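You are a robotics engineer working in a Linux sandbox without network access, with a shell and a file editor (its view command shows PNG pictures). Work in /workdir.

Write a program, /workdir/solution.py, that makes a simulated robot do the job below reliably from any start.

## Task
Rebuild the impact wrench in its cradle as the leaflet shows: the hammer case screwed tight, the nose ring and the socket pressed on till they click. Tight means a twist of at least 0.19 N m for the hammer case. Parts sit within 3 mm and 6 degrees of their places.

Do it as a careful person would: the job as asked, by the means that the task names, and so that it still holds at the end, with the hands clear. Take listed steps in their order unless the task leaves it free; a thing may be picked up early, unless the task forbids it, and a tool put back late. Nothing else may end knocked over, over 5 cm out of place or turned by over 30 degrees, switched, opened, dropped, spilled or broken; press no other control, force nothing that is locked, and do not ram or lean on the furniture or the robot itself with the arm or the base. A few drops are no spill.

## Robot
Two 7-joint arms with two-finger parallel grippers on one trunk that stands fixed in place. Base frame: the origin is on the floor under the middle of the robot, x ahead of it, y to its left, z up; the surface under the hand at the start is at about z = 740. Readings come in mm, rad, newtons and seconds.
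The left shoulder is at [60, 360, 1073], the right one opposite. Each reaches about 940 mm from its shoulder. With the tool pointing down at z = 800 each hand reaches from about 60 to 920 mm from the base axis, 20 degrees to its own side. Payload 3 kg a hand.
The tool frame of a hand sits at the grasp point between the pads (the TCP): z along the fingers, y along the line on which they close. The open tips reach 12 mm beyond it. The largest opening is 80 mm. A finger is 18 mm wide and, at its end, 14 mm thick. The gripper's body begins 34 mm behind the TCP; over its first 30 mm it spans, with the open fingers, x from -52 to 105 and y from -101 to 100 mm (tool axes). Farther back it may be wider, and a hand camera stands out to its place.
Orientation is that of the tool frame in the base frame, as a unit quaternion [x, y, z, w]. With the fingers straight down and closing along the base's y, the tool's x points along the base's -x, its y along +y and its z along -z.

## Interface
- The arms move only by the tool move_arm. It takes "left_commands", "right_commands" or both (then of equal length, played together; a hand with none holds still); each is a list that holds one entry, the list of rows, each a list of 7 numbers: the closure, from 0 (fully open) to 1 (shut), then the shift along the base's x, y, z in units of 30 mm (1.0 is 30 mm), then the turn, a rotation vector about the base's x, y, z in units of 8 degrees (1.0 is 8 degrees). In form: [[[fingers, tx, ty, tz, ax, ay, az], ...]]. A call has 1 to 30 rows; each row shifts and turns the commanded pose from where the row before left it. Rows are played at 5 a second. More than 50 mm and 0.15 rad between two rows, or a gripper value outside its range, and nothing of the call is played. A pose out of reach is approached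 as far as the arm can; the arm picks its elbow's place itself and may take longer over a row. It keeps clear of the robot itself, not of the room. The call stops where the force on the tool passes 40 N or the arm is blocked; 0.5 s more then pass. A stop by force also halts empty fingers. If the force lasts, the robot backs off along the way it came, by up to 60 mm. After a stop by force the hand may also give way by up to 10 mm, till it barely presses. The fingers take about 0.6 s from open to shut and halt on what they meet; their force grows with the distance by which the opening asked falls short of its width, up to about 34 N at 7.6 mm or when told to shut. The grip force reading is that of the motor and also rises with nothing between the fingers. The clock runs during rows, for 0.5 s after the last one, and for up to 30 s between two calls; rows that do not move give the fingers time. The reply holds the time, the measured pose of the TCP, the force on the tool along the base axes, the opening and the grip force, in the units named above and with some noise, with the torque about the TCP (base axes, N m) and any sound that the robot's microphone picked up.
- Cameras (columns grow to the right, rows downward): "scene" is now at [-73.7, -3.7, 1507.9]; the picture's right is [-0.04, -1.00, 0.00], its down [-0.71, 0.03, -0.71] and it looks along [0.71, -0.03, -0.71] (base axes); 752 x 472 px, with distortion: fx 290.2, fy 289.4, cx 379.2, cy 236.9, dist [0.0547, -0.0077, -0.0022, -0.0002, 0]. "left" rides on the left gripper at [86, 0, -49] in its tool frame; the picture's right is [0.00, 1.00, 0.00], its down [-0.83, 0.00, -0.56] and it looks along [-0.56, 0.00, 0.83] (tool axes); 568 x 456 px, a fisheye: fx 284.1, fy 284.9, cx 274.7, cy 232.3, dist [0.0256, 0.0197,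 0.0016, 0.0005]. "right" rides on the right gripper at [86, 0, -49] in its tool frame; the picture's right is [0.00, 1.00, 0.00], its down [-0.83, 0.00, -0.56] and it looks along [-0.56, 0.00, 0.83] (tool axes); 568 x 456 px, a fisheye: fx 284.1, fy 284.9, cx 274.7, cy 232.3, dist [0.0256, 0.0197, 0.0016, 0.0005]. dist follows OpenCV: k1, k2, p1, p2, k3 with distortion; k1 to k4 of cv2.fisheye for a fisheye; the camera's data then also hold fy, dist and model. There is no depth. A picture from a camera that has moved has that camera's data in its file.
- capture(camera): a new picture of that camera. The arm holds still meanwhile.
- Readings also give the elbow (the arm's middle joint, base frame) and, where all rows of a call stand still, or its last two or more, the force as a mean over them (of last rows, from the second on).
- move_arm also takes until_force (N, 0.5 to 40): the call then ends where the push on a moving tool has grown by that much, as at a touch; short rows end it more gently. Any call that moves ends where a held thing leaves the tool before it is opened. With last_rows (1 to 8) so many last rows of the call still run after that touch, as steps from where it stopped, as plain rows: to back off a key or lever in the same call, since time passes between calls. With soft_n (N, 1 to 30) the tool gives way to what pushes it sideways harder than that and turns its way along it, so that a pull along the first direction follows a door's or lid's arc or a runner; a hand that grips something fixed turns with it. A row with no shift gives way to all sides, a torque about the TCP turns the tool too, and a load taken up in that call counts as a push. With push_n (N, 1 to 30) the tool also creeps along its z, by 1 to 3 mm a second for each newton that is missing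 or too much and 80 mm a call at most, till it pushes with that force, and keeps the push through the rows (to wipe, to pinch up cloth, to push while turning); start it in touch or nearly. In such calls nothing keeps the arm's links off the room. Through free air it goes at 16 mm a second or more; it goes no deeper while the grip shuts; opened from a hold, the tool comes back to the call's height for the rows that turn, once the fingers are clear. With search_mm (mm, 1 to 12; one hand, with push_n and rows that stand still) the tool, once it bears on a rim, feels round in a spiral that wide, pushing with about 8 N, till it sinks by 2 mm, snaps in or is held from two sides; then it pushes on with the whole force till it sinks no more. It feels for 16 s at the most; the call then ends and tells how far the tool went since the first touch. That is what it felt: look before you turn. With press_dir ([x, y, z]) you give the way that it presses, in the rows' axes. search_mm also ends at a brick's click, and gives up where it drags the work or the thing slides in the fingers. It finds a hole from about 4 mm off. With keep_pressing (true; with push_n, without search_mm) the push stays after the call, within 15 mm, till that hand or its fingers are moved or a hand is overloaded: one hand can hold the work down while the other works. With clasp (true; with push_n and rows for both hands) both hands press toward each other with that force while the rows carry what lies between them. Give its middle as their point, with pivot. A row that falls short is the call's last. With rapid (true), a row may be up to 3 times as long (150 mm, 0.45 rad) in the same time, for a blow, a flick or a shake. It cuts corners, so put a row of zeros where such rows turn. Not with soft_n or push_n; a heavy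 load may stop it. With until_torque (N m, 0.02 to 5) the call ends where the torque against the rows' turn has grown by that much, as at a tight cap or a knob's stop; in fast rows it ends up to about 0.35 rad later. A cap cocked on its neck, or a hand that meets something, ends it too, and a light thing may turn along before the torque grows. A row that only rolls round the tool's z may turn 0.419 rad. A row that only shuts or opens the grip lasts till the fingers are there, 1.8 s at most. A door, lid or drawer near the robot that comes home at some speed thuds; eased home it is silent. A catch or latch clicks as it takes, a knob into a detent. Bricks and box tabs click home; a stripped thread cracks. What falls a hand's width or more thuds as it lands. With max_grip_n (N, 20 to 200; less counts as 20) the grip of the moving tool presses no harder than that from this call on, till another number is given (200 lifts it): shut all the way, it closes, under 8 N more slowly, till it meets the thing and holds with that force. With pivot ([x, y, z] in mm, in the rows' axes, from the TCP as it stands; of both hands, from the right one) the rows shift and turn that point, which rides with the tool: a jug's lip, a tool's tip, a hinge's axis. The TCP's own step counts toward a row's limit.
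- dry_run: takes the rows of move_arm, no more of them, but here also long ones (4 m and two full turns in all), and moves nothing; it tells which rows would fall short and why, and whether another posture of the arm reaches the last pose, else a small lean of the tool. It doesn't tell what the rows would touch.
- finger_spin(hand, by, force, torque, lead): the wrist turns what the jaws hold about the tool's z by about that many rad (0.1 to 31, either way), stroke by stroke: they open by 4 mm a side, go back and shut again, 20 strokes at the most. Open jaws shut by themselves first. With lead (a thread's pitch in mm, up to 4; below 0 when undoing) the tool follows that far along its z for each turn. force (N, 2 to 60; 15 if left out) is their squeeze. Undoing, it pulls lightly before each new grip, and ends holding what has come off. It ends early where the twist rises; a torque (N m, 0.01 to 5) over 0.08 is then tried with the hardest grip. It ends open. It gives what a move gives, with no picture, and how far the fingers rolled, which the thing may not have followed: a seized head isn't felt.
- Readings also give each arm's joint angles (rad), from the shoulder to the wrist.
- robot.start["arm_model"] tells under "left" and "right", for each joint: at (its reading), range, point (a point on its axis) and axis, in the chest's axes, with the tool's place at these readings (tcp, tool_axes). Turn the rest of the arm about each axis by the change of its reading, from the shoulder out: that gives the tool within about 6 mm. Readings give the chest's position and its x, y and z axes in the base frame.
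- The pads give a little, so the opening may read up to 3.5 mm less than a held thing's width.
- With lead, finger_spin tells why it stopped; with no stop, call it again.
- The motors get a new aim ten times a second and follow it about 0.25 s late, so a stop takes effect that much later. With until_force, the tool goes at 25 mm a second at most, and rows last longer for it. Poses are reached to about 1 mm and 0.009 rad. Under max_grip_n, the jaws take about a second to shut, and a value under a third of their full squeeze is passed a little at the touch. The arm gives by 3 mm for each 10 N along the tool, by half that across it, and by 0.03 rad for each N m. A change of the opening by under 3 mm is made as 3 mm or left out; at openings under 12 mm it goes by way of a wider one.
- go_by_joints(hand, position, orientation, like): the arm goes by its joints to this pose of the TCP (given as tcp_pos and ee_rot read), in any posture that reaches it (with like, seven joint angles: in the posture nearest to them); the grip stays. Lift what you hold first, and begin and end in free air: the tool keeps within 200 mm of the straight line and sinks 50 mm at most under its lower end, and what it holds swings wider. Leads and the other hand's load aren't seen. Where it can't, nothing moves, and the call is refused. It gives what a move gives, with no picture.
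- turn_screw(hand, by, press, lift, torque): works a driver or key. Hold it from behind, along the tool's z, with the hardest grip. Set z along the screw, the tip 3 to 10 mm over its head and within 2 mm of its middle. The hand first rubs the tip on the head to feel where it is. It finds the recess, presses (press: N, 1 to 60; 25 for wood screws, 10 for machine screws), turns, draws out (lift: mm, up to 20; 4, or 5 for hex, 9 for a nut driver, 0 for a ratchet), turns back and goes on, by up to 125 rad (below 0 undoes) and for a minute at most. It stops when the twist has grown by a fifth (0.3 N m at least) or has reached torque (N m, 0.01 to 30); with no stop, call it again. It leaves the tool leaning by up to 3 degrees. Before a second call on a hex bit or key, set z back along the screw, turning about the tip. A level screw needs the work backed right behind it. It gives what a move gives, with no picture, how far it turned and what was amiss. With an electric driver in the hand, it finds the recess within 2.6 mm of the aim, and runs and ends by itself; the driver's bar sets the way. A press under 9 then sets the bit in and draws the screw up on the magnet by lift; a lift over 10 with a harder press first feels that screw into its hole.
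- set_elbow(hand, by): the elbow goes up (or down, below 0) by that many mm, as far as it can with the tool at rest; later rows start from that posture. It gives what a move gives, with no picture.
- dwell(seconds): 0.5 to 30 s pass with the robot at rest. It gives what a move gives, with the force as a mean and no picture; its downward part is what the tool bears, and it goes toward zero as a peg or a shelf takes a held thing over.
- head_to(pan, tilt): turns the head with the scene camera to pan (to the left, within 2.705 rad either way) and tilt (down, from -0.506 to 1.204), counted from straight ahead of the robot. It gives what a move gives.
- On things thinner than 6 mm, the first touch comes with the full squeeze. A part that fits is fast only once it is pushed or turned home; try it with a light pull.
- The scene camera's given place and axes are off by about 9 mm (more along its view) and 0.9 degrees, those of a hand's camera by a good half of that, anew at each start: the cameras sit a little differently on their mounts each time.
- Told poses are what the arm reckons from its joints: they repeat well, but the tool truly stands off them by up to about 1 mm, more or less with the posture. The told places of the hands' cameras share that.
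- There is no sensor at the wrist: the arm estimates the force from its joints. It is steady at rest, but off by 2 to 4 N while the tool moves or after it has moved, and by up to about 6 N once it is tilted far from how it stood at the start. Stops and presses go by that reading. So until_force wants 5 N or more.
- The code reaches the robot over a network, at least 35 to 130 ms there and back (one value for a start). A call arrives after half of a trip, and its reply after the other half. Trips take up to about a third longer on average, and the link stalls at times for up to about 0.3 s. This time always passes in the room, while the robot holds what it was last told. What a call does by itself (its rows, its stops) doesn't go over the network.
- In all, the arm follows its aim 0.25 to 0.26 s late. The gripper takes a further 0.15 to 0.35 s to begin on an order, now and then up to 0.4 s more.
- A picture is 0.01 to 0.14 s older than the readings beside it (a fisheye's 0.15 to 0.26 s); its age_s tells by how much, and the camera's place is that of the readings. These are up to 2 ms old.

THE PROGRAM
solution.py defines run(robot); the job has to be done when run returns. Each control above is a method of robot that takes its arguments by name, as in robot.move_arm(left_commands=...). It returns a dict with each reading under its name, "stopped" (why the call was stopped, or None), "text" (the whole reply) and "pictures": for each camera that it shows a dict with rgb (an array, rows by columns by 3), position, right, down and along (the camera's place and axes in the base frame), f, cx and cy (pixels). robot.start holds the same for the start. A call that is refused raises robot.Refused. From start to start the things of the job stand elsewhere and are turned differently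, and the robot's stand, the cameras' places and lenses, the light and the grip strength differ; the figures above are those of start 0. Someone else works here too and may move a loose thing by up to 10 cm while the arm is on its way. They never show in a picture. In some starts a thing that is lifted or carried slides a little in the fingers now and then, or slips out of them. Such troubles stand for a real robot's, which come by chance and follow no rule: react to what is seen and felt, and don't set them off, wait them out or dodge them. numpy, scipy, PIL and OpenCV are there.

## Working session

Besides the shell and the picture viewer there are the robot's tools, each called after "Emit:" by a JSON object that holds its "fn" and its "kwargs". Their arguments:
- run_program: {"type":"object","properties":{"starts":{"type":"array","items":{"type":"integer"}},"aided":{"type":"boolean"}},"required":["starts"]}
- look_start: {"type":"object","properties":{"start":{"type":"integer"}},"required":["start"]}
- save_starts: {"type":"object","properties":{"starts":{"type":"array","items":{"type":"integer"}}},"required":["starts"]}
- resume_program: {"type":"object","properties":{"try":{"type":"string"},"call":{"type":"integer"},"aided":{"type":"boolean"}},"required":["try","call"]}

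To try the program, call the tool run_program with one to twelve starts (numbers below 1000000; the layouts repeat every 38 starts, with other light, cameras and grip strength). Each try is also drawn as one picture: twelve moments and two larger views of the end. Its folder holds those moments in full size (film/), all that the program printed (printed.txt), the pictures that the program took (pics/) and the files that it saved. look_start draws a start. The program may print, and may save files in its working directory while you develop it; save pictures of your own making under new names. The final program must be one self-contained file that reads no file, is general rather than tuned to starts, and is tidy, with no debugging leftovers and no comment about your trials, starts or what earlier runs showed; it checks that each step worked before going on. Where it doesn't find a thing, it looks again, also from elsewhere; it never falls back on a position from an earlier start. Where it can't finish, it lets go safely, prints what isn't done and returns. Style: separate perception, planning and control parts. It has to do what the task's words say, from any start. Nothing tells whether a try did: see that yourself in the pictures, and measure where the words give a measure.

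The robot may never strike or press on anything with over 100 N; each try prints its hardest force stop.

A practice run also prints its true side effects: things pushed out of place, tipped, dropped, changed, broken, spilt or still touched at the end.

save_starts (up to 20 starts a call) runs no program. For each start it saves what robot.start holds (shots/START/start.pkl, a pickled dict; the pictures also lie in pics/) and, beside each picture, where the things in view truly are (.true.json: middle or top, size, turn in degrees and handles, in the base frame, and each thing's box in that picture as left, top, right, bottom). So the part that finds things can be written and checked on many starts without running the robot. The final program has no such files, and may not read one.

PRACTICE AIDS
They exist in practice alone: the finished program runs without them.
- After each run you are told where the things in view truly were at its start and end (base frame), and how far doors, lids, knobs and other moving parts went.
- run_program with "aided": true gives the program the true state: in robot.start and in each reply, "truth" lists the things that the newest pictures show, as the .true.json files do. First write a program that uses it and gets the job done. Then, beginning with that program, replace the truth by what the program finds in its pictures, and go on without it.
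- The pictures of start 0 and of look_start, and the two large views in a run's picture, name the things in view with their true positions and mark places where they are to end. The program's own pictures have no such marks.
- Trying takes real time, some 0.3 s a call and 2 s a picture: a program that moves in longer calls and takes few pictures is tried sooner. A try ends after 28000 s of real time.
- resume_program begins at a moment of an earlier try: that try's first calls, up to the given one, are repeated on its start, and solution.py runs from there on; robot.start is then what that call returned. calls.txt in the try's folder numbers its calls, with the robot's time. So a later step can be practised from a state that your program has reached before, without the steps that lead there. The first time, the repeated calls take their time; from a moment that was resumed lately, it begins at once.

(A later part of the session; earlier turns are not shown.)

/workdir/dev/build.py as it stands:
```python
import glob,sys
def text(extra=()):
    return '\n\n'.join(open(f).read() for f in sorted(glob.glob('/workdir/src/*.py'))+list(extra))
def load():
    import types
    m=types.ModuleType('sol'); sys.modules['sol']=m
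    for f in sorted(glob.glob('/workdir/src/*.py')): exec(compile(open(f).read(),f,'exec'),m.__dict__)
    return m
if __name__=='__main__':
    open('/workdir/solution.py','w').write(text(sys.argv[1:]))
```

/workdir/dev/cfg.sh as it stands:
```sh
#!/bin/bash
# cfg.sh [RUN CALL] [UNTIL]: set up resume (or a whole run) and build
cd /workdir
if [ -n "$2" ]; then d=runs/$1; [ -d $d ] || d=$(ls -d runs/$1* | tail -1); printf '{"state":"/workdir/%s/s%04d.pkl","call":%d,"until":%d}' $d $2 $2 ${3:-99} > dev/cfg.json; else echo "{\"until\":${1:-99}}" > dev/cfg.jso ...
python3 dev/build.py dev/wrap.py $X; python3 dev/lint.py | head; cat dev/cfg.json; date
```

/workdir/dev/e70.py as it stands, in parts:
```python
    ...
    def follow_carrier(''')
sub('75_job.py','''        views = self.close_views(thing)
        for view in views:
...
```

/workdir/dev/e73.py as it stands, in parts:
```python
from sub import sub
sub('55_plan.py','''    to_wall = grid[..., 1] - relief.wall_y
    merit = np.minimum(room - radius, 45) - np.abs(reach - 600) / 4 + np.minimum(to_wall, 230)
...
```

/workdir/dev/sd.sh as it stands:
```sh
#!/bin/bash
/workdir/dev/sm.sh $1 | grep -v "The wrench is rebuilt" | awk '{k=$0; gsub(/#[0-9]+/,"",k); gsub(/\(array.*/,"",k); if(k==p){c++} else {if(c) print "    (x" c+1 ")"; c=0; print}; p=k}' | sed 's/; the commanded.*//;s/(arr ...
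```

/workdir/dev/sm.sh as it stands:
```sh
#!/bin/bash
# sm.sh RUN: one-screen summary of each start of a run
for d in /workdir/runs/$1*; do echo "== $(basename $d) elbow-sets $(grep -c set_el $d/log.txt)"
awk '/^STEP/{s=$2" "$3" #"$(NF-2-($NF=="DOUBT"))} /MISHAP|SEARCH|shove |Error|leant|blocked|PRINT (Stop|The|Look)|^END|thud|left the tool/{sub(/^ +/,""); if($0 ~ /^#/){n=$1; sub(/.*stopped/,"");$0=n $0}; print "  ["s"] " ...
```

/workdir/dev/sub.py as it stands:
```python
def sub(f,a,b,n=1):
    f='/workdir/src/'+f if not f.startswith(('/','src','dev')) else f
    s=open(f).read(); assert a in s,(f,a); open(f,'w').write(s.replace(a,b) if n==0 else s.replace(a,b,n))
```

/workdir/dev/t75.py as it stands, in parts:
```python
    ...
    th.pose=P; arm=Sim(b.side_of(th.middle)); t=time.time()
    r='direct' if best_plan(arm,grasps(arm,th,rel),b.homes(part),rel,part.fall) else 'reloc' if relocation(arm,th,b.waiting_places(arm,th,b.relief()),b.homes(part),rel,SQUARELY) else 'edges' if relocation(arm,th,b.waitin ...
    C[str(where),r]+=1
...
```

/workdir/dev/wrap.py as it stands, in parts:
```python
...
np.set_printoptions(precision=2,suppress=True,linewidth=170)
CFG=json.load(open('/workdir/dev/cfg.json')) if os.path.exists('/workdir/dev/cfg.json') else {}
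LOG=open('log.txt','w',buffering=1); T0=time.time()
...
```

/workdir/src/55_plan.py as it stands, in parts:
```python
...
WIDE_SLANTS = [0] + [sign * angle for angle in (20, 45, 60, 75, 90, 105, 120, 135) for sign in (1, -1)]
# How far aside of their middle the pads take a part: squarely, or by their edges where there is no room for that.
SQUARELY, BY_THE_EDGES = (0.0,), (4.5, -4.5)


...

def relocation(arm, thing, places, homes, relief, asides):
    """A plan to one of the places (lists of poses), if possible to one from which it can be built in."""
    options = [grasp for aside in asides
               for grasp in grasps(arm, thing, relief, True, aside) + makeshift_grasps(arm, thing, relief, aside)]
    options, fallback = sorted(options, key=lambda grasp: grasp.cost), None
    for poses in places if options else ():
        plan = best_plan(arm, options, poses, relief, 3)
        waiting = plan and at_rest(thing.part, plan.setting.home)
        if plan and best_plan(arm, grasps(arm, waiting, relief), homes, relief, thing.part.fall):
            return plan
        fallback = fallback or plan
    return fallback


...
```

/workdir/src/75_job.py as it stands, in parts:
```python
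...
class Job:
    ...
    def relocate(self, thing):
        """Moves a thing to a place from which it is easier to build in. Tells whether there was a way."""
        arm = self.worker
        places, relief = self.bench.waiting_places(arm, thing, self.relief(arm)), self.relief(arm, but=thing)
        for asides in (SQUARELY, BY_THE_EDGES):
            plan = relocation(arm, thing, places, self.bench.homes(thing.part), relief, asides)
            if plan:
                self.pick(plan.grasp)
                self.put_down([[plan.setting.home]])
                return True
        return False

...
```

```bash
cd /workdir && cat > /tmp/e2.py <<'E'
import sys; sys.path.insert(0,'/workdir/dev')
from sub import sub
f='55_plan.py'
sub(f,'''# How far aside of their middle the pads take a part: squarely, or by their edges where there is no room for that.
SQUARELY, BY_THE_EDGES = (0.0,), (4.5, -4.5)
''','''# How far from their middle the pads may take a part; more where there is less room.
PAD_OFFSETS = (0.0, 4.0, 6.5)
''')
sub(f,"homes, relief, asides):","homes, relief, offset):")
sub(f,"for aside in asides\n","for aside in {offset, -offset}\n")
f='75_job.py'
sub(f,"for asides in (SQUARELY, BY_THE_EDGES):","for offset in PAD_OFFSETS:")
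sub(f,"relief, asides)","relief, offset)")
E
python3 /tmp/e2.py && sed -i "s/rel,SQUARELY)/rel,0.)/; s/'edges' if relocation(arm,th,b.waiting_places(arm,th,b.relief()),b.homes(part),rel,BY_THE_EDGES)/'edges' if any(relocation(arm,th,b.waiting_places(arm,th,b.relief()),b.homes(part),rel,o) for o in PAD_OFFSETS[1:])/" dev/t75.py && dev/cfg.sh 050_start118 187 | grep -v attr
```

```text
{"state":"/workdir/runs/050_start118/s0187.pkl","call":187,"until":99}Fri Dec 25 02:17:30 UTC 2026
```

Emit:
{"fn": "resume_program", "kwargs": {"try": "050_start118", "call": 187}}

```text
start 118: the program ran to its end; ended at 1339 s after 330 calls; force stops 0; side effects: none; picture: runs/053_start118/film.png
truly, at the start (base frame, mm): copper wound stator middle [589.0, 349.0, 765.0], turned -90.0 degrees; magnet rotor middle [841.0, 195.0, 772.0], turned -3.0 degrees; bearing plate middle [713.0, 223.0, 755.0], turned -77.0 degrees; planet carrier middle [711.0, 147.0, 754.0], turned 39.0 degrees; brass planet gear middle [775.0, 335.0, 758.0], turned -90.0 degrees; brass planet gear middle [785.0, 295.0, 758.0], turned -90.0 degrees; brass planet gear middle [775.0, 257.0, 758.0], turned -90.0 degrees; ring gear middle [600.0, 198.0, 756.0], turned -59.0 degrees; cam shaft middle [676.0, 287.0, 774.0], turned -171.0 degrees; brass spring seat middle [655.0, -179.0, 761.0], turned -89.0 degrees; blue spring middle [573.0, -159.0, 754.0], turned -86.0 degrees; impact hammer middle [632.0, -309.0, 764.0], turned -75.0 degrees; winged anvil middle [722.0, -178.0, 770.0], turned -89.0 degrees; white thrust washer middle [723.0, -240.0, 758.0], turned -89.0 degrees; hammer case middle [825.0, -172.0, 778.0], turned -56.0 degrees; rubber nose ring middle [802.0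, -286.0, 754.0], turned -89.0 degrees
truly, at the end (base frame, mm): hammer case middle [666.0, 1.0, 852.0], turned 172.0 degrees; rubber nose ring middle [666.0, 1.0, 894.0], turned -77.0 degrees; black nut socket middle [666.0, 1.0, 920.0], turned 172.0 degrees; hammer parts board middle [726.0, -243.0, 751.0], turned -89.0 degrees; motor parts board middle [699.0, 265.0, 751.0], turned -90.0 degrees; stripped wrench body middle [734.0, 1.0, 805.0], turned -90.0 degrees; service cradle middle [740.0, 0.0, 767.0], turned -90.0 degrees; wrench leaflet middle [1023.0, 110.0, 873.0], turned -95.0 degrees
The wrench is rebuilt.
```

```bash
cd /workdir && dev/cfg.sh | grep -v attr; df -h /workdir | tail -1; du -sh runs
```

```text
{"until":99}
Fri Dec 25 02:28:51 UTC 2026
/dev/vda        252G   19G   64G  23% /
17G	runs
```

Emit:
{"fn": "run_program", "kwargs": {"starts": [117,120,121,122,123,124,125,126,127,128]}}

```text
start 117: the program ran to its end; ended at 1138 s after 460 calls; force stops 0; side effects: none; picture: runs/054_start117/film.png
truly, at the start (base frame, mm): copper wound stator middle [615.0, 281.0, 762.0], turned 57.0 degrees; magnet rotor middle [617.0, 133.0, 781.0], turned -163.0 degrees; bearing plate middle [705.0, 98.0, 755.0], turned -87.0 degrees; planet carrier middle [703.0, 50.0, 754.0], turned 131.0 degrees; brass planet gear middle [778.0, 242.0, 758.0], turned -87.0 degrees; brass planet gear middle [790.0, 203.0, 758.0], turned -87.0 degrees; brass planet gear middle [781.0, 164.0, 758.0], turned -87.0 degrees; ring gear middle [770.0, 113.0, 756.0], turned -4.0 degrees; cam shaft middle [729.0, 267.0, 774.0], turned -163.0 degrees; brass spring seat middle [642.0, -300.0, 761.0], turned -92.0 degrees; blue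 spring middle [844.0, -420.0, 756.0], turned -46.0 degrees; impact hammer middle [580.0, -485.0, 760.0], turned -37.0 degrees; winged anvil middle [556.0, -362.0, 761.0], turned 113.0 degrees; white thrust washer middle [707.0, -364.0, 758.0], turned -92.0 degrees; hammer case middle [771.0, -248.0, 776.0], turned 58.0 degrees; rubber nose ring middle [783.0, -414.0, 754.0], turned -92.0 degrees
truly, at the end (base frame, mm): hammer case middle [666.0, -100.0, 852.0], turned -134.0 degrees; rubber nose ring middle [666.0, -100.0, 894.0], turned -77.0 degrees; black nut socket middle [666.0, -100.0, 920.0], turned -4.0 degrees; hammer parts board middle [710.0, -367.0, 751.0], turned -92.0 degrees; motor parts board middle [706.0, 168.0, 751.0], turned -87.0 degrees; stripped wrench body middle [734.0, -100.0, 805.0], turned -90.0 degrees; service cradle middle [740.0, -100.0, 767.0], turned -90.0 degrees; wrench leaflet middle [1038.0, -6.0, 873.0], turned -78.0 degrees
The wrench is rebuilt.

start 120: the program ran to its end; ended at 946 s after 368 calls; force stops 1, the hardest at 40 N; side effects: none; picture: runs/054_start120/film.png
truly, at the start (base frame, mm): copper wound stator middle [588.0, 327.0, 765.0], turned -91.0 degrees; magnet rotor middle [761.0, 203.0, 781.0], turned -137.0 degrees; bearing plate middle [580.0, 144.0, 751.0], turned -122.0 degrees; planet carrier middle [632.0, 221.0, 758.0], turned 56.0 degrees; brass planet gear middle [764.0, 328.0, 758.0], turned -92.0 degrees; brass planet gear middle [773.0, 287.0, 758.0], turned -92.0 degrees; brass planet gear middle [762.0, 250.0, 758.0], turned -92.0 degrees; ring gear middle [827.0, 221.0, 752.0], turned -150.0 degrees; cam shaft middle [822.0, 378.0, 769.0], turned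 -90.0 degrees; brass spring seat middle [630.0, -200.0, 761.0], turned -90.0 degrees; blue spring middle [565.0, -142.0, 751.0], turned 2.0 degrees; impact hammer middle [559.0, -324.0, 760.0], turned -122.0 degrees; winged anvil middle [663.0, -138.0, 766.0], turned -170.0 degrees; white thrust washer middle [697.0, -262.0, 758.0], turned -90.0 degrees; hammer case middle [833.0, -220.0, 777.0], turned -4.0 degrees; rubber nose ring middle [775.0, -310.0, 754.0], turned -90.0 degrees
truly, at the end (base frame, mm): hammer case middle [666.0, 0.0, 852.0], turned -119.0 degrees; rubber nose ring middle [666.0, 0.0, 894.0], turned -105.0 degrees; black nut socket middle [666.0, 0.0, 920.0], turned 180.0 degrees; motor parts board middle [687.0, 260.0, 751.0], turned -92.0 degrees; hammer parts board middle [700.0, -265.0, 751.0], turned -90.0 degrees; stripped wrench body middle [734.0, 0.0, 805.0], turned -90.0 degrees; service cradle middle [740.0, 0.0, 767.0], turned -90.0 degrees; wrench leaflet middle [1039.0, -29.0, 873.0], turned -99.0 degrees
The wrench is rebuilt.

start 121: the program ran to its end; ended at 1448 s after 578 calls; force stops 0; side effects: none; picture: runs/054_start121/film.png
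truly, at the start (base frame, mm): copper wound stator middle [575.0, 361.0, 762.0], turned -125.0 degrees; magnet rotor middle [626.0, 112.0, 752.0], turned -5.0 degrees; bearing plate middle [606.0, 217.0, 755.0], turned -60.0 degrees; planet carrier middle [674.0, 205.0, 758.0], turned -10.0 degrees; brass planet gear middle [780.0, 328.0, 758.0], turned -92.0 degrees; brass planet gear middle [789.0, 288.0, 758.0], turned -92.0 degrees; brass planet gear middle [778.0, 250.0, 758.0], turned -92.0 degrees; ring gear middle [841.0, 255.0, 752.0], turned -75.0 degrees; cam shaft middle [786.0, 165.0, 774.0], turned -105.0 degrees; brass spring seat middle [630.0, -200.0, 761.0], turned -90.0 degrees; blue spring middle [760.0, -148.0, 755.0], turned -124.0 degrees; impact hammer middle [527.0, -333.0, 755.0], turned 101.0 degrees; winged anvil middle [693.0, -150.0, 768.0], turned 171.0 degrees; white thrust washer middle [697.0, -262.0, 758.0], turned -90.0 degrees; hammer case middle [893.0, -118.0, 769.0], turned -148.0 degrees; rubber nose ring middle [775.0, -310.0, 754.0], turned -90.0 degrees
truly, at the end (base frame, mm): winged anvil middle [665.0, 0.0, 894.0], turned 87.0 degrees; hammer case middle [665.0, 0.0, 852.0], turned -38.0 degrees; rubber nose ring middle [665.0, 0.0, 894.0], turned -76.0 degrees; black nut socket middle [722.0, -561.0, 754.0], turned 75.0 degrees; motor parts board middle [703.0, 260.0, 751.0], turned -92.0 degrees; hammer parts board middle [700.0, -265.0, 751.0], turned -90.0 degrees; stripped wrench body middle [733.0, 0.0, 805.0], turned -90.0 degrees; service cradle middle [740.0, 0.0, 767.0], turned -90.0 degrees; wrench leaflet middle [1031.0, -65.0, 873.0], turned -97.0 degrees
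Stopping: the socket is not to be found. Not built in: socket.

start 122: the program ran to its end; ended at 1045 s after 403 calls; force stops 0; side effects: none; picture: runs/054_start122/film.png
truly, at the start (base frame, mm): copper wound stator middle [553.0, 320.0, 760.0], turned 93.0 degrees; magnet rotor middle [745.0, 425.0, 753.0], turned -2.0 degrees; bearing plate middle [627.0, 148.0, 752.0], turned -66.0 degrees; planet carrier middle [820.0, 365.0, 758.0], turned -153.0 degrees; brass planet gear middle [775.0, 335.0, 758.0], turned -90.0 degrees; brass planet gear middle [785.0, 295.0, 758.0], turned -90.0 degrees; brass planet gear middle [775.0, 257.0, 758.0], turned -90.0 degrees; ring gear middle [699.0, 209.0, 756.0], turned -100.0 degrees; cam shaft middle [647.0, 327.0, 774.0], turned -177.0 degrees; brass spring seat middle [630.0, -200.0, 761.0], turned -90.0 degrees; blue spring middle [555.0, -198.0, 751.0], turned 162.0 degrees; impact hammer middle [617.0, -429.0, 755.0], turned 65.0 degrees; winged anvil middle [844.0, -349.0, 761.0], turned 150.0 degrees; white thrust washer middle [697.0, -262.0, 758.0], turned -90.0 degrees; hammer case middle [788.0, -251.0, 778.0], turned 3.0 degrees; rubber nose ring middle [569.0, -288.0, 753.0], turned -170.0 degrees
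truly, at the end (base frame, mm): hammer case middle [666.0, 0.0, 852.0], turned -98.0 degrees; rubber nose ring middle [666.0, 0.0, 894.0], turned -137.0 degrees; black nut socket middle [667.0, 0.0, 920.0], turned -94.0 degrees; motor parts board middle [701.0, 265.0, 751.0], turned -90.0 degrees; hammer parts board middle [700.0, -265.0, 751.0], turned -90.0 degrees; stripped wrench body middle [734.0, 1.0, 805.0], turned -90.0 degrees; service cradle middle [740.0, 0.0, 767.0], turned -90.0 degrees; wrench leaflet middle [1039.0, 49.0, 873.0], turned -75.0 degrees
The wrench is rebuilt.

start 123: the program ran to its end; ended at 1140 s after 464 calls; force stops 0; side effects: none; picture: runs/054_start123/film.png
truly, at the start (base frame, mm): copper wound stator middle [593.0, 254.0, 765.0], turned -72.0 degrees; magnet rotor middle [602.0, 171.0, 781.0], turned 102.0 degrees; bearing plate middle [748.0, 94.0, 755.0], turned -126.0 degrees; planet carrier middle [680.0, 286.0, 754.0], turned 47.0 degrees; brass planet gear middle [775.0, 235.0, 758.0], turned -90.0 degrees; brass planet gear middle [785.0, 195.0, 758.0], turned -90.0 degrees; brass planet gear middle [775.0, 157.0, 758.0], turned -90.0 degrees; ring gear middle [835.0, 100.0, 753.0], turned -45.0 degrees; cam shaft middle [646.0, 80.0, 774.0], turned -15.0 degrees; brass spring seat middle [630.0, -300.0, 761.0], turned -90.0 degrees; blue spring middle [768.0, -348.0, 760.0], turned 166.0 degrees; impact hammer middle [578.0, -439.0, 764.0], turned -94.0 degrees; winged anvil middle [694.0, -260.0, 771.0], turned -13.0 degrees; white thrust washer middle [697.0, -362.0, 758.0], turned -90.0 degrees; hammer case middle [749.0, -235.0, 774.0], turned 142.0 degrees; rubber nose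 ring middle [775.0, -410.0, 754.0], turned -90.0 degrees
truly, at the end (base frame, mm): hammer case middle [666.0, -100.0, 852.0], turned 149.0 degrees; rubber nose ring middle [666.0, -100.0, 894.0], turned -74.0 degrees; black nut socket middle [666.0, -99.0, 920.0], turned -88.0 degrees; motor parts board middle [700.0, 165.0, 751.0], turned -90.0 degrees; hammer parts board middle [700.0, -365.0, 751.0], turned -90.0 degrees; stripped wrench body middle [734.0, -99.0, 805.0], turned -90.0 degrees; service cradle middle [740.0, -100.0, 767.0], turned -90.0 degrees; wrench leaflet middle [1020.0, -107.0, 873.0], turned -93.0 degrees
The wrench is rebuilt.

start 124: the program ran to its end; ended at 1069 s after 418 calls; force stops 0; side effects: none; picture: runs/054_start124/film.png
truly, at the start (base frame, mm): copper wound stator middle [669.0, 358.0, 765.0], turned -41.0 degrees; magnet rotor middle [593.0, 277.0, 781.0], turned 35.0 degrees; bearing plate middle [699.0, 167.0, 755.0], turned 47.0 degrees; planet carrier middle [624.0, 186.0, 758.0], turned -6.0 degrees; brass planet gear middle [775.0, 335.0, 758.0], turned -90.0 degrees; brass planet gear middle [785.0, 295.0, 758.0], turned -90.0 degrees; brass planet gear middle [775.0, 257.0, 758.0], turned -90.0 degrees; ring gear middle [832.0, 360.0, 752.0], turned 80.0 degrees; cam shaft middle [554.0, 355.0, 769.0], turned -130.0 degrees; brass spring seat middle [630.0, -200.0, 761.0], turned -90.0 degrees; blue spring middle [671.0, -147.0, 755.0], turned 78.0 degrees; impact hammer middle [636.0, -343.0, 764.0], turned 11.0 degrees; winged anvil middle [727.0, -201.0, 770.0], turned -5.0 degrees; white thrust washer middle [697.0, -262.0, 758.0], turned -90.0 degrees; hammer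 case middle [814.0, -186.0, 778.0], turned -99.0 degrees; rubber nose ring middle [775.0, -310.0, 754.0], turned -90.0 degrees
truly, at the end (base frame, mm): hammer case middle [665.0, 0.0, 852.0], turned -109.0 degrees; rubber nose ring middle [665.0, 0.0, 894.0], turned -75.0 degrees; black nut socket middle [665.0, 0.0, 920.0], turned 92.0 degrees; motor parts board middle [699.0, 265.0, 751.0], turned -90.0 degrees; hammer parts board middle [700.0, -265.0, 751.0], turned -90.0 degrees; stripped wrench body middle [734.0, 0.0, 805.0], turned -90.0 degrees; service cradle middle [740.0, 0.0, 767.0], turned -90.0 degrees; wrench leaflet middle [1020.0, 118.0, 873.0], turned -85.0 degrees
The wrench is rebuilt.

start 125: the program ran to its end; ended at 992 s after 384 calls; force stops 0; side effects: none; picture: runs/054_start125/film.png
truly, at the start (base frame, mm): copper wound stator middle [846.0, 337.0, 760.0], turned -100.0 degrees; magnet rotor middle [646.0, 169.0, 781.0], turned -1.0 degrees; bearing plate middle [601.0, 338.0, 755.0], turned -60.0 degrees; planet carrier middle [565.0, 178.0, 755.0], turned -111.0 degrees; brass planet gear middle [775.0, 335.0, 758.0], turned -90.0 degrees; brass planet gear middle [785.0, 295.0, 758.0], turned -90.0 degrees; brass planet gear middle [775.0, 257.0, 758.0], turned -90.0 degrees; ring gear middle [762.0, 150.0, 753.0], turned 78.0 degrees; cam shaft middle [709.0, 391.0, 769.0], turned -15.0 degrees; brass spring seat middle [658.0, -189.0, 761.0], turned -99.0 degrees; blue spring middle [834.0, -384.0, 756.0], turned 45.0 degrees; impact hammer middle [585.0, -362.0, 760.0], turned 132.0 degrees; winged anvil middle [610.0, -147.0, 770.0], turned -20.0 degrees; white thrust washer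 middle [715.0, -261.0, 758.0], turned -99.0 degrees; hammer case middle [827.0, -180.0, 778.0], turned -108.0 degrees; rubber nose ring middle [555.0, -294.0, 745.0], turned -89.0 degrees
truly, at the end (base frame, mm): hammer case middle [665.0, 0.0, 852.0], turned -173.0 degrees; rubber nose ring middle [665.0, 0.0, 894.0], turned -48.0 degrees; black nut socket middle [666.0, 0.0, 920.0], turned -86.0 degrees; motor parts board middle [700.0, 265.0, 751.0], turned -90.0 degrees; hammer parts board middle [718.0, -264.0, 751.0], turned -99.0 degrees; stripped wrench body middle [734.0, 1.0, 805.0], turned -90.0 degrees; service cradle middle [740.0, 0.0, 767.0], turned -90.0 degrees; wrench leaflet middle [1039.0, 30.0, 873.0], turned -90.0 degrees
The wrench is rebuilt.

start 126: the program ran to its end; ended at 1142 s after 446 calls; force stops 0; side effects: none; picture: runs/054_start126/film.png
truly, at the start (base frame, mm): copper wound stator middle [797.0, 327.0, 756.0], turned 111.0 degrees; magnet rotor middle [590.0, 224.0, 781.0], turned -112.0 degrees; bearing plate middle [701.0, 60.0, 755.0], turned -137.0 degrees; planet carrier middle [598.0, 60.0, 758.0], turned 133.0 degrees; brass planet gear middle [788.0, 223.0, 758.0], turned -92.0 degrees; brass planet gear middle [796.0, 183.0, 758.0], turned -92.0 degrees; brass planet gear middle [785.0, 145.0, 758.0], turned -92.0 degrees; ring gear middle [841.0, 74.0, 753.0], turned -117.0 degrees; cam shaft middle [676.0, 113.0, 774.0], turned 16.0 degrees; brass spring seat middle [630.0, -300.0, 761.0], turned -90.0 degrees; blue spring middle [729.0, -314.0, 760.0], turned -84.0 degrees; impact hammer middle [525.0, -435.0, 755.0], turned -172.0 degrees; winged anvil middle [556.0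, -243.0, 761.0], turned 83.0 degrees; white thrust washer middle [697.0, -362.0, 758.0], turned -90.0 degrees; hammer case middle [893.0, -232.0, 769.0], turned 57.0 degrees; rubber nose ring middle [775.0, -410.0, 754.0], turned -90.0 degrees
truly, at the end (base frame, mm): hammer case middle [666.0, -100.0, 852.0], turned 88.0 degrees; rubber nose ring middle [666.0, -100.0, 894.0], turned -53.0 degrees; black nut socket middle [667.0, -100.0, 920.0], turned -97.0 degrees; motor parts board middle [710.0, 155.0, 751.0], turned -92.0 degrees; hammer parts board middle [623.0, -407.0, 751.0], turned -83.0 degrees; stripped wrench body middle [734.0, -99.0, 805.0], turned -90.0 degrees; service cradle middle [740.0, -100.0, 767.0], turned -90.0 degrees; wrench leaflet middle [1035.0, -138.0, 873.0], turned -95.0 degrees
The wrench is rebuilt.

start 127: the program ran to its end; ended at 985 s after 382 calls; force stops 0; side effects: none; picture: runs/054_start127/film.png
truly, at the start (base frame, mm): copper wound stator middle [831.0, 272.0, 761.0], turned -34.0 degrees; magnet rotor middle [838.0, 141.0, 772.0], turned -159.0 degrees; bearing plate middle [624.0, 66.0, 755.0], turned 25.0 degrees; planet carrier middle [695.0, 256.0, 758.0], turned 6.0 degrees; brass planet gear middle [775.0, 235.0, 758.0], turned -90.0 degrees; brass planet gear middle [785.0, 195.0, 758.0], turned -90.0 degrees; brass planet gear middle [775.0, 157.0, 758.0], turned -90.0 degrees; ring gear middle [728.0, 42.0, 752.0], turned 119.0 degrees; cam shaft middle [706.0, 116.0, 774.0], turned 113.0 degrees; brass spring seat middle [630.0, -300.0, 761.0], turned -90.0 degrees; blue spring middle [844.0, -304.0, 751.0], turned -102.0 degrees; impact hammer middle [567.0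, -440.0, 762.0], turned -121.0 degrees; winged anvil middle [560.0, -354.0, 767.0], turned 70.0 degrees; white thrust washer middle [697.0, -362.0, 758.0], turned -90.0 degrees; hammer case middle [759.0, -292.0, 778.0], turned -176.0 degrees; rubber nose ring middle [799.0, -402.0, 754.0], turned 153.0 degrees
truly, at the end (base frame, mm): hammer case middle [666.0, -100.0, 852.0], turned -126.0 degrees; rubber nose ring middle [666.0, -100.0, 894.0], turned 156.0 degrees; black nut socket middle [666.0, -100.0, 920.0], turned -92.0 degrees; hammer parts board middle [700.0, -365.0, 751.0], turned -90.0 degrees; motor parts board middle [700.0, 165.0, 751.0], turned -90.0 degrees; stripped wrench body middle [734.0, -100.0, 805.0], turned -90.0 degrees; service cradle middle [740.0, -100.0, 767.0], turned -90.0 degrees; wrench leaflet middle [1032.0, -195.0, 873.0], turned -90.0 degrees
The wrench is rebuilt.

start 128: the program ran to its end; ended at 1490 s after 603 calls; force stops 0; side effects: none; picture: runs/054_start128/film.png
truly, at the start (base frame, mm): copper wound stator middle [588.0, 173.0, 765.0], turned 11.0 degrees; magnet rotor middle [644.0, 409.0, 752.0], turned -178.0 degrees; bearing plate middle [766.0, 163.0, 755.0], turned 120.0 degrees; planet carrier middle [560.0, 325.0, 754.0], turned 167.0 degrees; brass planet gear middle [775.0, 335.0, 758.0], turned -90.0 degrees; brass planet gear middle [785.0, 295.0, 758.0], turned -90.0 degrees; brass planet gear middle [775.0, 257.0, 758.0], turned -90.0 degrees; ring gear middle [843.0, 191.0, 752.0], turned 167.0 degrees; cam shaft middle [738.0, 197.0, 774.0], turned 119.0 degrees; brass spring seat middle [630.0, -200.0, 761.0], turned -90.0 degrees; blue spring middle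 [579.0, -182.0, 760.0], turned -82.0 degrees; impact hammer middle [580.0, -421.0, 755.0], turned 103.0 degrees; winged anvil middle [843.0, -174.0, 761.0], turned -163.0 degrees; white thrust washer middle [697.0, -262.0, 758.0], turned -90.0 degrees; hammer case middle [768.0, -202.0, 778.0], turned -168.0 degrees; rubber nose ring middle [806.0, -315.0, 754.0], turned -138.0 degrees
truly, at the end (base frame, mm): hammer case middle [666.0, 0.0, 852.0], turned -110.0 degrees; rubber nose ring middle [666.0, 0.0, 894.0], turned -137.0 degrees; black nut socket middle [666.0, 0.0, 920.0], turned -93.0 degrees; hammer parts board middle [700.0, -265.0, 751.0], turned -90.0 degrees; motor parts board middle [700.0, 265.0, 751.0], turned -90.0 degrees; stripped wrench body middle [734.0, 1.0, 805.0], turned -90.0 degrees; service cradle middle [740.0, 0.0, 767.0], turned -90.0 degrees; wrench leaflet middle [1026.0, -113.0, 873.0], turned -86.0 degrees
The wrench is rebuilt.
```

```bash
cd /workdir && dev/sd.sh 054 2>&1 | cut -c1-200 | head -70; grep -n "STEP 1[78]\|SEARCH\|found\|MISHAP" runs/054_start121/log.txt | tail -40 | cut -c1-160
```

```text
== 054_start117 elbow-sets 0
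  [0 stator #30] #47 in row 4 (left hand): the held thing left the tool
  [4 planet #123] #133 in row 12 (left hand): the held thing left the tool
  [4 planet #123] MISHAP the fingers do not hold the planet gear
  [6 planet #171] SEARCH left ['planet gear']
  [15 nose #360] MISHAP the nose ring is not seen in the fingers
  [15 nose #383] SEARCH right ['nose ring']
  [16 socket #427] END call 460 t=1163s cpu=163 rss=328
== 054_start120 elbow-sets 0
  [16 socket #328] END call 368 t=1109s cpu=160 rss=318
== 054_start121 elbow-sets 0
  [16 socket #376] SEARCH right ['socket']
  [16 socket #404] SEARCH left ['socket']
  [16 socket #441] SEARCH right ['socket']
  [16 socket #470] SEARCH left ['socket']
  [16 socket #495] SEARCH right ['socket']
  [16 socket #526] SEARCH left ['socket']
  [16 socket #551] SEARCH left []
  [16 socket #577] PRINT Stopping: the socket is not to be found. Not built in: socket.
  [16 socket #577] END call 578 t=1365s cpu=241 rss=366
== 054_start122 elbow-sets 0
  [7 ring #157] MISHAP the ring gear has moved
  [7 ring #167] SEARCH left ['ring gear']
  [16 socket #369] END call 403 t=1202s cpu=178 rss=328
== 054_start123 elbow-sets 0
  [11 hammer #230] #239 in row 6 (right hand): the held thing left the tool
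  [11 hammer #230] MISHAP the fingers do not hold the hammer
  [11 hammer #240] SEARCH right ['hammer']
  [14 hammer #324] SEARCH right ['hammer case']
  [16 socket #427] END call 464 t=1247s cpu=201 rss=414
== 054_start124 elbow-sets 0
  [5 planet #120] #130 in row 13 (left hand): the held thing left the tool
  [5 planet #120] MISHAP the fingers do not hold the planet gear
  [6 planet #152] SEARCH left ['planet gear']
  [16 socket #381] END call 418 t=1112s cpu=155 rss=346
== 054_start125 elbow-sets 0
  [16 socket #347] END call 384 t=1159s cpu=178 rss=342
== 054_start126 elbow-sets 0
  [15 nose #321] SEARCH right ['nose ring']
  [15 nose #345] #354 in row 21 (right hand): the held thing left the tool
  [15 nose #345] MISHAP the right hand did not get to where it was sent
  [15 nose #354] #355 in row 3 (right hand): the held thing left the tool
  [15 nose #354] MISHAP the right hand did not get to where it was sent
  [15 nose #363] SEARCH right []
  [16 socket #408] END call 446 t=1196s cpu=166 rss=353
== 054_start127 elbow-sets 0
  [16 socket #347] END call 382 t=1130s cpu=178 rss=345
== 054_start128 elbow-sets 0
  [1 rotor #48] #57 in row 3 (left hand): the held thing left the tool
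  [1 rotor #48] MISHAP the fingers do not hold the rotor
  [1 rotor #58] SEARCH left ['rotor']
  [1 rotor #82] #91 in row 3 (left hand): the held thing left the tool
  [1 rotor #82] MISHAP the fingers do not hold the rotor
  [1 rotor #92] SEARCH left ['rotor']
  [3 planet #169] #178 in row 13 (left hand): the held thing left the tool
  [3 planet #169] MISHAP the fingers do not hold the planet carrier
  [3 planet #179] SEARCH left ['planet carrier']
  [3 planet #209] SEARCH right ['planet carrier']
  [3 planet #238] SEARCH left ['planet carrier']
  [3 planet #263] SEARCH left []
  [16 socket #569] END call 603 t=1465s cpu=247 rss=373
17:  found stator [577. 361. 762.] t18 s0.66
18:  found planet gear [790. 288. 759.] t2 s0.66
19:  found rotor [627. 113. 753.] t91 s0.64
20:  found bearing plate [607. 217. 755.] t1 s0.64
21:  found cam shaft [787. 165. 775.] t0 s0.62
22:  found planet gear [781. 328. 759.] t2 s0.62
23:  found planet gear [779. 251. 759.] t2 s0.62
24:  found ring gear [842. 255. 753.] t15 s0.56
25:  found planet carrier [675. 205. 759.] t2 s0.55
26:  found socket [ 759. -485.  754.] t89 s0.78
27:  found thrust washer [ 697. -262.  758.] t1 s0.77
28:  found nose ring [ 775. -310.  755.] t0 s0.76
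29:  found hammer case [ 893. -118.  769.] t91 s0.69
30:  found spring [ 760. -148.  755.] t24 s0.68
31:  found hammer [ 527. -333.  754.] t1 s0.66
32:  found spring seat [ 630. -200.  761.] t0 s0.63
33:  found anvil [ 693. -150.  767.] t22 s0.55
509:  SEARCH right ['socket']
511:  found socket [ 722. -560.  755.] t93 s0.84
549:  SEARCH left ['socket']
551:  found socket [466.   7. 765.] t52 s0.30
584:  SEARCH right ['socket']
586:  found socket [ 723. -561.  754.] t88 s0.80
617:  SEARCH left ['socket']
636:  SEARCH right ['socket']
638:  found socket [ 722. -561.  754.] t89 s0.80
669:  SEARCH left ['socket']
671:  found socket [490.  76. 779.] t73 s0.38
688:  SEARCH left []
691:PRINT Stopping: the socket is not to be found. Not built in: socket.
```

```bash
cd /workdir && cat src/70_survey.py src/49_bench.py
```

```text
# ======================================================================
# The first look round
# ======================================================================

# Camera places for the survey of the left half: yaw, lean, x and y from the bore, and the opening.
SURVEY = [(0, 0, -175, 135, 10), (0, 0, -175, 400, 80), (-90, 0, -105, 500, 45), (-90, 0, -25, 330, 80),
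          (-90, 0, 95, 480, 10), (-70, 10, 125, 300, 45), (0, 15, 35, 400, 80), (0, 20, 75, 135, 80),
          (50, 0, 25, 150, 45), (70, 0, -115, 150, 80)]
CLOSE_SURVEY = [(0, 0, -150, 60, 80), (-60, 0, -20, 170, 80)]
ASIDES = [(0, 0, 0), (-30, 25, 0), (20, -20, -15)]


def survey_pose(side, bore, stop):
    yaw, lean, x, y, _ = stop
    return camera_at((bore[0] + x, bore[1] + y * SIDES[side], TABLE + 230), yaw * SIDES[side], lean)


def find_wrench(arms, pictures):
    """Roughly the middle of the red wrench, from the first pictures or else from other places."""
    red = red_middle([View(pictures[arm.side], 80, NOMINAL_MOUNT) for arm in arms])
    for x, y in ((480, 170), (640, 200), (480, 380)):
        if red is None:
            move_together(arms, [camera_at((x, y * SIDES[arm.side], TABLE + 330)) for arm in arms], still=5)
            red = red_middle([arm.look() for arm in arms])
    if red is None:
        raise GiveUp("the wrench is not to be found")
    return red


def take_survey(arms, bore):
    """For each side, the pictures from the survey's places."""
    views = {arm.side: [] for arm in arms}
    for stop in SURVEY:
        for arm in arms:
            arm.set_opening(stop[-1])
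        move_together(arms, [survey_pose(arm.side, bore, stop) for arm in arms], still=5)
        for arm in arms:
            views[arm.side].append(arm.look())
    return views


def adjust_arm(arm, views, red):
    """Learns the arm's camera and the table from its views. Returns the housing as this arm sees it."""
    x, y = int(red[0]), sorted(int(red[1]) + SIDES[arm.side] * dy for dy in (-50, 550))
    arm.align_readings(views)
    found = calibrate(views, (x - 250, x + 230, *y), TABLE)
    if found is None:
        raise Mishap(f"the {arm.side} camera could not be calibrated")
    arm.mount, table = found
    arm.shift_frame((TABLE - table) * UP, views)
    arm.table_tone = Chart(views, (x - 240, x + 160, *y), TABLE).table_tone()
    for view in views:
        view.table_tone = arm.table_tone
    housing = find_housing(views, red)
    if housing.score < 0.25:
        raise Mishap(f"the {arm.side} camera does not show the housing")
    return housing.pose


def furnished_bench(views, housing):
    """The bench with its boards and its leaflet."""
    charts = {side: half_chart(views[side], housing, side) for side in SIDES}
    boards = {side: find_board(views[side], charts[side], BOARDS[side]).pose for side in SIDES}
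    return Bench(housing, boards, find_leaflet(list(charts.values()), housing))


def map_bench(arms, views, red):
    """Finds the housing, the boards, the leaflet and the parts, in one frame for both arms."""
    seen = [adjust_arm(arm, views[arm.side], red) for arm in arms]
    housing = Pose(turn(UP, np.mean([pose.yaw for pose in seen])), np.mean([pose.p for pose in seen], 0))
    if np.linalg.norm(seen[0].p - seen[1].p) > 6:
        raise Mishap("the two hands see the housing in different places")
    for arm, pose in zip(arms, seen):
        arm.shift_frame((housing.p - pose.p) * (1, 1, 0), views[arm.side])
    bench, first_hammer_part = furnished_bench(views, housing), STEPS.index(SEAT)
    bench.explore("left", views["left"], STEPS[:first_hammer_part], False)
    bench.explore("right", views["right"], STEPS[first_hammer_part:], False)
    return bench


def survey(arms, pictures):
    """The bench, looked over again from a little aside if the pictures do not tell enough."""
    red = find_wrench(arms, pictures)
    for aside in ASIDES:
        try:
            return map_bench(arms, take_survey(arms, red - RED_FROM_BORE * level(0) + aside), red)
        except (Mishap, ValueError) as mishap:
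            print(f"Looking again: {mishap}.")
    raise GiveUp("the bench could not be made out")
class Bench:
    """What is known: the housing, the fixed things, the loose parts and those built in so far."""

    def __init__(self, housing, boards, leaflet):
        self.housing, self.boards, self.leaflet = housing, boards, leaflet
        self.wall_y = housing.p[1] - WALL_FROM_BORE
        self.loose, self.stack, self.barred = [], [], []
        self.bare = {}

    @property
    def fixtures(self):
        return [(HOUSING, self.housing), (HANDLE, self.housing), (LEAFLET, self.leaflet)]

    @property
    def grounds(self):
        """What parts may lie on, besides the table."""
        return [(BOARDS[side], pose) for side, pose in self.boards.items()] + [(BASE_PLATE, self.housing)]

    @cached_property
    def ground(self):
        return Relief(self.grounds + self.fixtures, self.wall_y)

    @property
    def work(self):
        """The housing and all that is in it."""
        return [(HOUSING, self.housing)] + [thing.solid for thing in self.stack]

    def relief(self, more=(), but=None):
        solids = [thing.solid for thing in self.loose + self.stack if thing is not but] + list(more)
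        return Relief(solids, self.wall_y, self.ground, self.barred)

    def screens(self, thing):
        """The solids that may hide a thing."""
        near = [other.solid for other in self.loose + self.stack
                if other is not thing and np.linalg.norm((other.middle - thing.middle)[:2]) < 130]
        return near + self.grounds + self.fixtures[:2]

    def neighbours(self, thing):
        """The loose things that may keep the fingers from a thing, the nearest first."""
        gaps = {other: other.part.shape.distance(other.pose.local(thing.pose(thing.part.shape.skin))).min()
                for other in self.loose if other is not thing}
        return [other for other in sorted(gaps, key=gaps.get) if gaps[other] < 50]

    def on_work(self, thing):
        return np.linalg.norm((thing.middle - self.housing.p)[:2]) < 35

    def side_of(self, point):
        return "left" if point[1] > self.housing.p[1] else "right"

    def area(self, side):
        """The box (x from, x to, y from, y to) in which an arm looks for parts."""
        x, y = self.housing.p[:2]
        return (x - 190, x + 330, *sorted([y - 20 * SIDES[side], y + 620 * SIDES[side]]))

    @property
    def next_part(self):
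        return STEPS[len(self.stack)]

    @property
    def missing(self):
        """The parts that are neither built in nor known to lie somewhere."""
        return list((Counter(STEPS[len(self.stack):]) - Counter(thing.part for thing in self.loose)).elements())

    def add(self, thing, home, fast):
        """Counts a thing as built in if it is fast and at home, else as loose. Tells which."""
        done = fast and is_home(thing, home)
        (self.stack if done else self.loose).append(thing)
        return done

    def follow_work(self, views, screens):
        """Corrects the place of the wrench if its cradle has been pushed."""
        slide = slide_of(views, self.work, screens)
        if slide.any():
            self.housing = self.housing.shifted(slide)
            for thing in self.stack:
                thing.pose = thing.pose.shifted(slide)
            vars(self).pop("ground", None)

    def follow_carrier(self, views, planet):
        """Corrects the pose of the carrier, which may have given way to a planet, and of those that it bears."""
        carrier = self.latest(CARRIER.name)
        seen = refit(views, carrier, self.screens(carrier) + [planet.solid], (1, 1, 0.1), (0.1, 0.1, 2))
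        motion = seen.pose @ carrier.pose.inv()
        for thing in self.stack[self.stack.index(carrier):] if seen.score > 0.42 else ():
            thing.pose = motion @ thing.pose

    def verify_stack(self, views):
        """Takes the tallest part, and those after it, off the stack if it no longer stands there."""
        if views and self.stack and not self.latest(CASE.name):
            tallest = max(self.stack, key=lambda thing: thing.pose.p[2] + thing.part.shape.height)
            others = [(HOUSING, self.housing)] + [thing.solid for thing in self.stack if thing is not tallest]
            if refit(views, tallest, others, (0.5, 0.5, 0.5), (0.5, 0.5, 3)).score < 0.25:
                del self.stack[self.stack.index(tallest):]

    def explore(self, side, views, wanted, tumbled):
        """Adds those of the wanted parts that the views show to the loose ones, and notes the bare places."""
        def odd():
            return oddness(chart, self.grounds, self.fixtures + [thing.solid for thing in self.loose + self.stack])

        chart = Chart(views, self.area(side), TABLE + 13, self.work + self.fixtures[1:])
        self.loose += find_parts(views, chart, odd(), wanted, tumbled, self.work + self.fixtures[1:2])
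        self.bare[side] = chart.points, (cv2.GaussianBlur(odd(), (0, 0), 2.5) < 0.5) & (chart.count > 1)

    def review(self, side, views):
        """Finds the board anew, forgets the things that are gone from their places and searches for what is missing."""
        board = find_board(views, half_chart(views, self.housing, side), BOARDS[side])
        if board.score > 0.3:
            self.boards[side] = board.pose
            vars(self).pop("ground", None)
        for thing in list(self.loose):
            near = best_views(views, thing.middle, 0.5 * thing.part.shape.radius)
            if len(near) > 1 and self.side_of(thing.middle) == side:
                self.loose.remove(thing)
                seen = refit(near, thing, ())
                still_there = seen.score * tone_match(near, seen.part, seen.pose) > max(0.36, 0.6 * thing.score)
                if still_there and seen.part in self.missing:
                    self.loose.append(seen)
        self.explore(side, views, self.missing, True)

    def waiting_places(self, arm, thing, relief):
        """Lists of poses in which a part could be put down, the better ones first."""
        shape = thing.part.shape
        for tilt in thing.part.rests + (thing.pose.tilt,):
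            radius = shape.radius if tilt else np.linalg.norm(shape.skin[:, :2], axis=1).max()
            for spot in free_spots(arm, *self.bare[arm.side], relief, radius):
                yield rests(arm, thing, spot, tilt)

    def latest(self, name):
        return next((thing for thing in reversed(self.stack) if thing.part.name == name), None)

    def entry(self, part, home):
        """How far above its home a part is just clear of the work."""
        return max(0.0, -self.relief().gap(home(part.shape.skin), 3))

    def homes(self, part):
        """The poses in which a part is in its place, one for each way that it may be turned."""
        mate = self.latest(part.mate)
        middle = mate.pose(mate.part.shape.height * UP) if mate else self.housing.p
        yaw = self.housing.yaw + (part.yaw or 0)
        if part is PLANET:
            taken = [thing.middle for thing in self.stack if thing.part is PLANET]
            pins = [mate.pose((*pin, mate.part.shape.height)) for pin in PINS]
            middle = max((pin for pin in pins if all(np.linalg.norm((pin - p)[:2]) > 8 for p in taken)),
                         key=lambda pin: pin @ level(yaw))
        elif part in (CAM_SHAFT, SOCKET):
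            yaw = mate.pose.yaw
        place = (*middle[:2], self.housing.p[2] + part.seat)
        period = {SOCKET: 90, PLANET: 5}.get(part, part.shape.period or 15)
        return [Pose(turn(UP, yaw + more), place) for more in range(0, 360, period)]
```

```bash
cd /workdir && sed -n '485,548p' runs/054_start121/log.txt | grep -v "reg \|move_a r1\b" | cut -c1-190 | awk 'NR<30 || NR>28' | grep -v "^       " | tail -60; grep -n "WALL_FROM_BORE" src/*.py
```

```text
  fit_squ anvil [664.23   0.31 872.48] t0.3@37 y84.7 s0.44
  fit_squ anvil [664.18   0.23 872.54] t0.3@29 y87.3 s0.45
  fit_squ anvil [664.19   0.21 872.53] t0.3@21 y88.8 s0.45
  fit_squ anvil [664.21   0.23 872.51] t0.3@12 y89.6 s0.45
  fit_squ anvil [664.18  -0.47 872.5 ] t0.3@20 y108.4 s0.35
  fit_squ anvil [664.33  -0.62 872.55] t0.3@15 y113.8 s0.31
  fit_squ anvil [663.93   0.16 872.52] t0.3@28 y135.3 s0.32
  drive anvil [664.18   0.23 872.54] t0.3@29 y87.3 s0.45
   #373 move_a r27  [ 721.3 -477.4  818. ] F[ 3.2 -0.5  0.6] w79.8 E-419,1269 q-0.4,-0.1  
   #375 move_a r19  [ 759.5 -483.3  829. ] F[ 2.3 -0.3 -0.1] w79.8 E-390,1234 q0.1,0.8  
  rec socket [ 739.59 -481.93  754.67] t88.6@-6 y-6.5 s0.03
STEP 16 socket call 376 t=1051s cpu=155
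   #377 move_a r23  [ 577.  -135.3  920.4] F[2.3 0.4 0.7] w79.8 E-307,1358 q-0.1,0.7  
   #379 move_a r18  [ 577.3 -400.5  920.4] F[1.7 1.3 0.8] w79.8 E-369,1374 q0.0,0.7  
   #381 move_a r19  [ 561.8 -415.   920.2] F[3.2 0.2 0.8] w79.8 E-375,1378 q-0.0,0.7  
   #383 move_a r14  [ 641.9 -244.2  920.6] F[ 1.8 -0.3 -0.1] w79.8 E-341,1346 q-0.1,0.8  
   #385 move_a r14  [ 761.  -394.7  919.9] F[0.3 1.  1.6] w79.8 E-386,1280 q-0.1,1.0  
   #387 move_a r15  [ 822.6 -212.9  936.3] F[2.1 0.2 2.6] w79.8 E-330,1224 q0.0,1.0  
   #389 move_a r16  [ 797.4 -401.2  944.8] F[2.1 1.  0.3] w79.8 E-355,1288 q0.2,0.7  
   #391 move_a r18  [ 839.2 -136.3  952.6] F[1.1 0.2 0.1] w79.8 E-258,1233 q0.0,0.7  
   #393 move_a r13  [ 746.  -215.4  921. ] F[2.2 0.1 1.3] w79.8 E-268,1277 q0.2,1.0  
   #395 move_a r13  [ 580.6 -230.3  920.5] F[ 2.7  0.2 -0.4] w79.8 E-302,1367 q0.1,0.7  
   #397 move_a r16  [602.8 -59.  920.4] F[ 0.7 -0.7  1.6] w79.8 E-248,1332 q0.1,0.8  
   #399 move_a r14  [689.4 -95.3 920.7] F[ 1.1 -0.1  1.6] w79.8 E-266,1296 q0.0,0.9  
  SEARCH right ['socket']
  board [ 700.13 -265.32  739.83] t0.0@2 y0.0 s0.70
  found socket [ 722. -560.  755.] t93 s0.84
STEP 16 socket call 400 t=1087s cpu=163
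   #401 move_a r11  [665.4  -1.3 982.1] F[1.3 0.  1. ] w79.8 E-249,1297 q-0.1,1.1  
   #403 move_a r23  [665.4  -0.8 981.9] F[1.5 0.6 0.5] w79.8 E-216,1294 q0.1,1.1  
  fit_squ anvil [663.76   0.25 872.59] t0.3@30 y46.9 s0.33
  fit_squ anvil [664.14   0.28 872.58] t0.3@39 y67.2 s0.35
  fit_squ anvil [664.23   0.42 872.47] t0.3@47 y86.5 s0.53
  fit_squ anvil [664.2    0.45 872.48] t0.3@38 y86.9 s0.53
  fit_squ anvil [664.18   0.49 872.47] t0.3@28 y87.4 s0.54
  fit_squ anvil [664.16   0.53 872.45] t0.3@19 y87.9 s0.54
  fit_squ anvil [663.76   0.11 872.56] t0.3@18 y96.5 s0.44
  fit_squ anvil [663.97   0.08 872.54] t0.3@21 y108.9 s0.36
  fit_squ anvil [664.1    0.2  872.51] t0.3@31 y128.6 s0.32
  drive anvil [664.18   0.49 872.47] t0.3@28 y87.4 s0.54
  rec socket [ 703.99 -555.04  755.93] t92.8@-17 y-15.9 s0.00
STEP 16 socket call 404 t=1097s cpu=166
   #405 move_a r23  [ 665.3    1.1 1005.7] F[ 1.5 -0.1  0.2] w79.8 E-247,1301 q-0.0,1.1  
   #407 move_a r18  [ 665.5    0.4 1006.3] F[ 0.5 -0.8  0.4] w79.8 E-270,1297 q-0.2,1.2  
  seated socket [664.26   1.08 902.34] t0.2@145 y87.5 s0.11
     off [-0.09  0.49  0.34]
  rec socket [647.16 -12.98 919.18] t81.9@11 y11.1 s0.24
   #409 move_a r28  [ 655.2 -166.9  890.2] F[2.8 0.7 1.4] w79.8 E-356,1317 q0.7,0.7  
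   #410 move_a l28  [576.5 134.9 920.7] F[0.3 0.7 0.3] w80.0 E284,1359 q0.1,0.7  
   #412 move_a l18  [575.7 400.2 920.5] F[-0.2 -0.2  0.9] w80.0 E354,1375 q0.1,0.7  
   #414 move_a l18  [559.9 413.2 921.1] F[ 0.8 -1.3 -0.1] w80.0 E364,1379 q0.0,0.7  
   #416 move_a l14  [640.5 243.6 920.1] F[-1.4  1.5  0. ] w80.0 E311,1346 q0.1,0.8  
   #418 move_a l15  [760.3 393.8 920.3] F[-0.1 -1.2  1.5] w80.0 E346,1279 q0.1,1.0  
   #420 move_a l14  [821.7 212.1 936.7] F[ 0.3  0.  -0.3] w80.0 E301,1223 q0.3,1.1  
   #422 move_a l16  [795.1 400.2 944.8] F[-0.3 -1.  -0.3] w80.0 E314,1283 q0.4,0.7  
   #424 move_a l18  [837.7 134.8 953.2] F[-1.2  0.  -0.4] w80.0 E225,1226 q0.3,0.7  
   #426 move_a l13  [745.3 215.9 921. ] F[-2.3  0.  -0.2] w80.0 E231,1266 q0.5,1.0  
   #428 move_a l13  [579.7 231.  921.3] F[ 1.  -0.3 -0.7] w80.0 E268,1363 q0.3,0.7  
   #430 move_a l16  [600.8  59.4 920.6] F[-1.3  0.1 -0.7] w80.0 E215,1328 q0.3,0.8  
   #432 move_a l14  [688.6  94.8 920.7] F[-0.6  0.6 -1. ] w80.0 E230,1291 q0.2,0.9  
src/20_models.py:7:WALL_FROM_BORE = 610.0
src/49_bench.py:6:        self.wall_y = housing.p[1] - WALL_FROM_BORE
```

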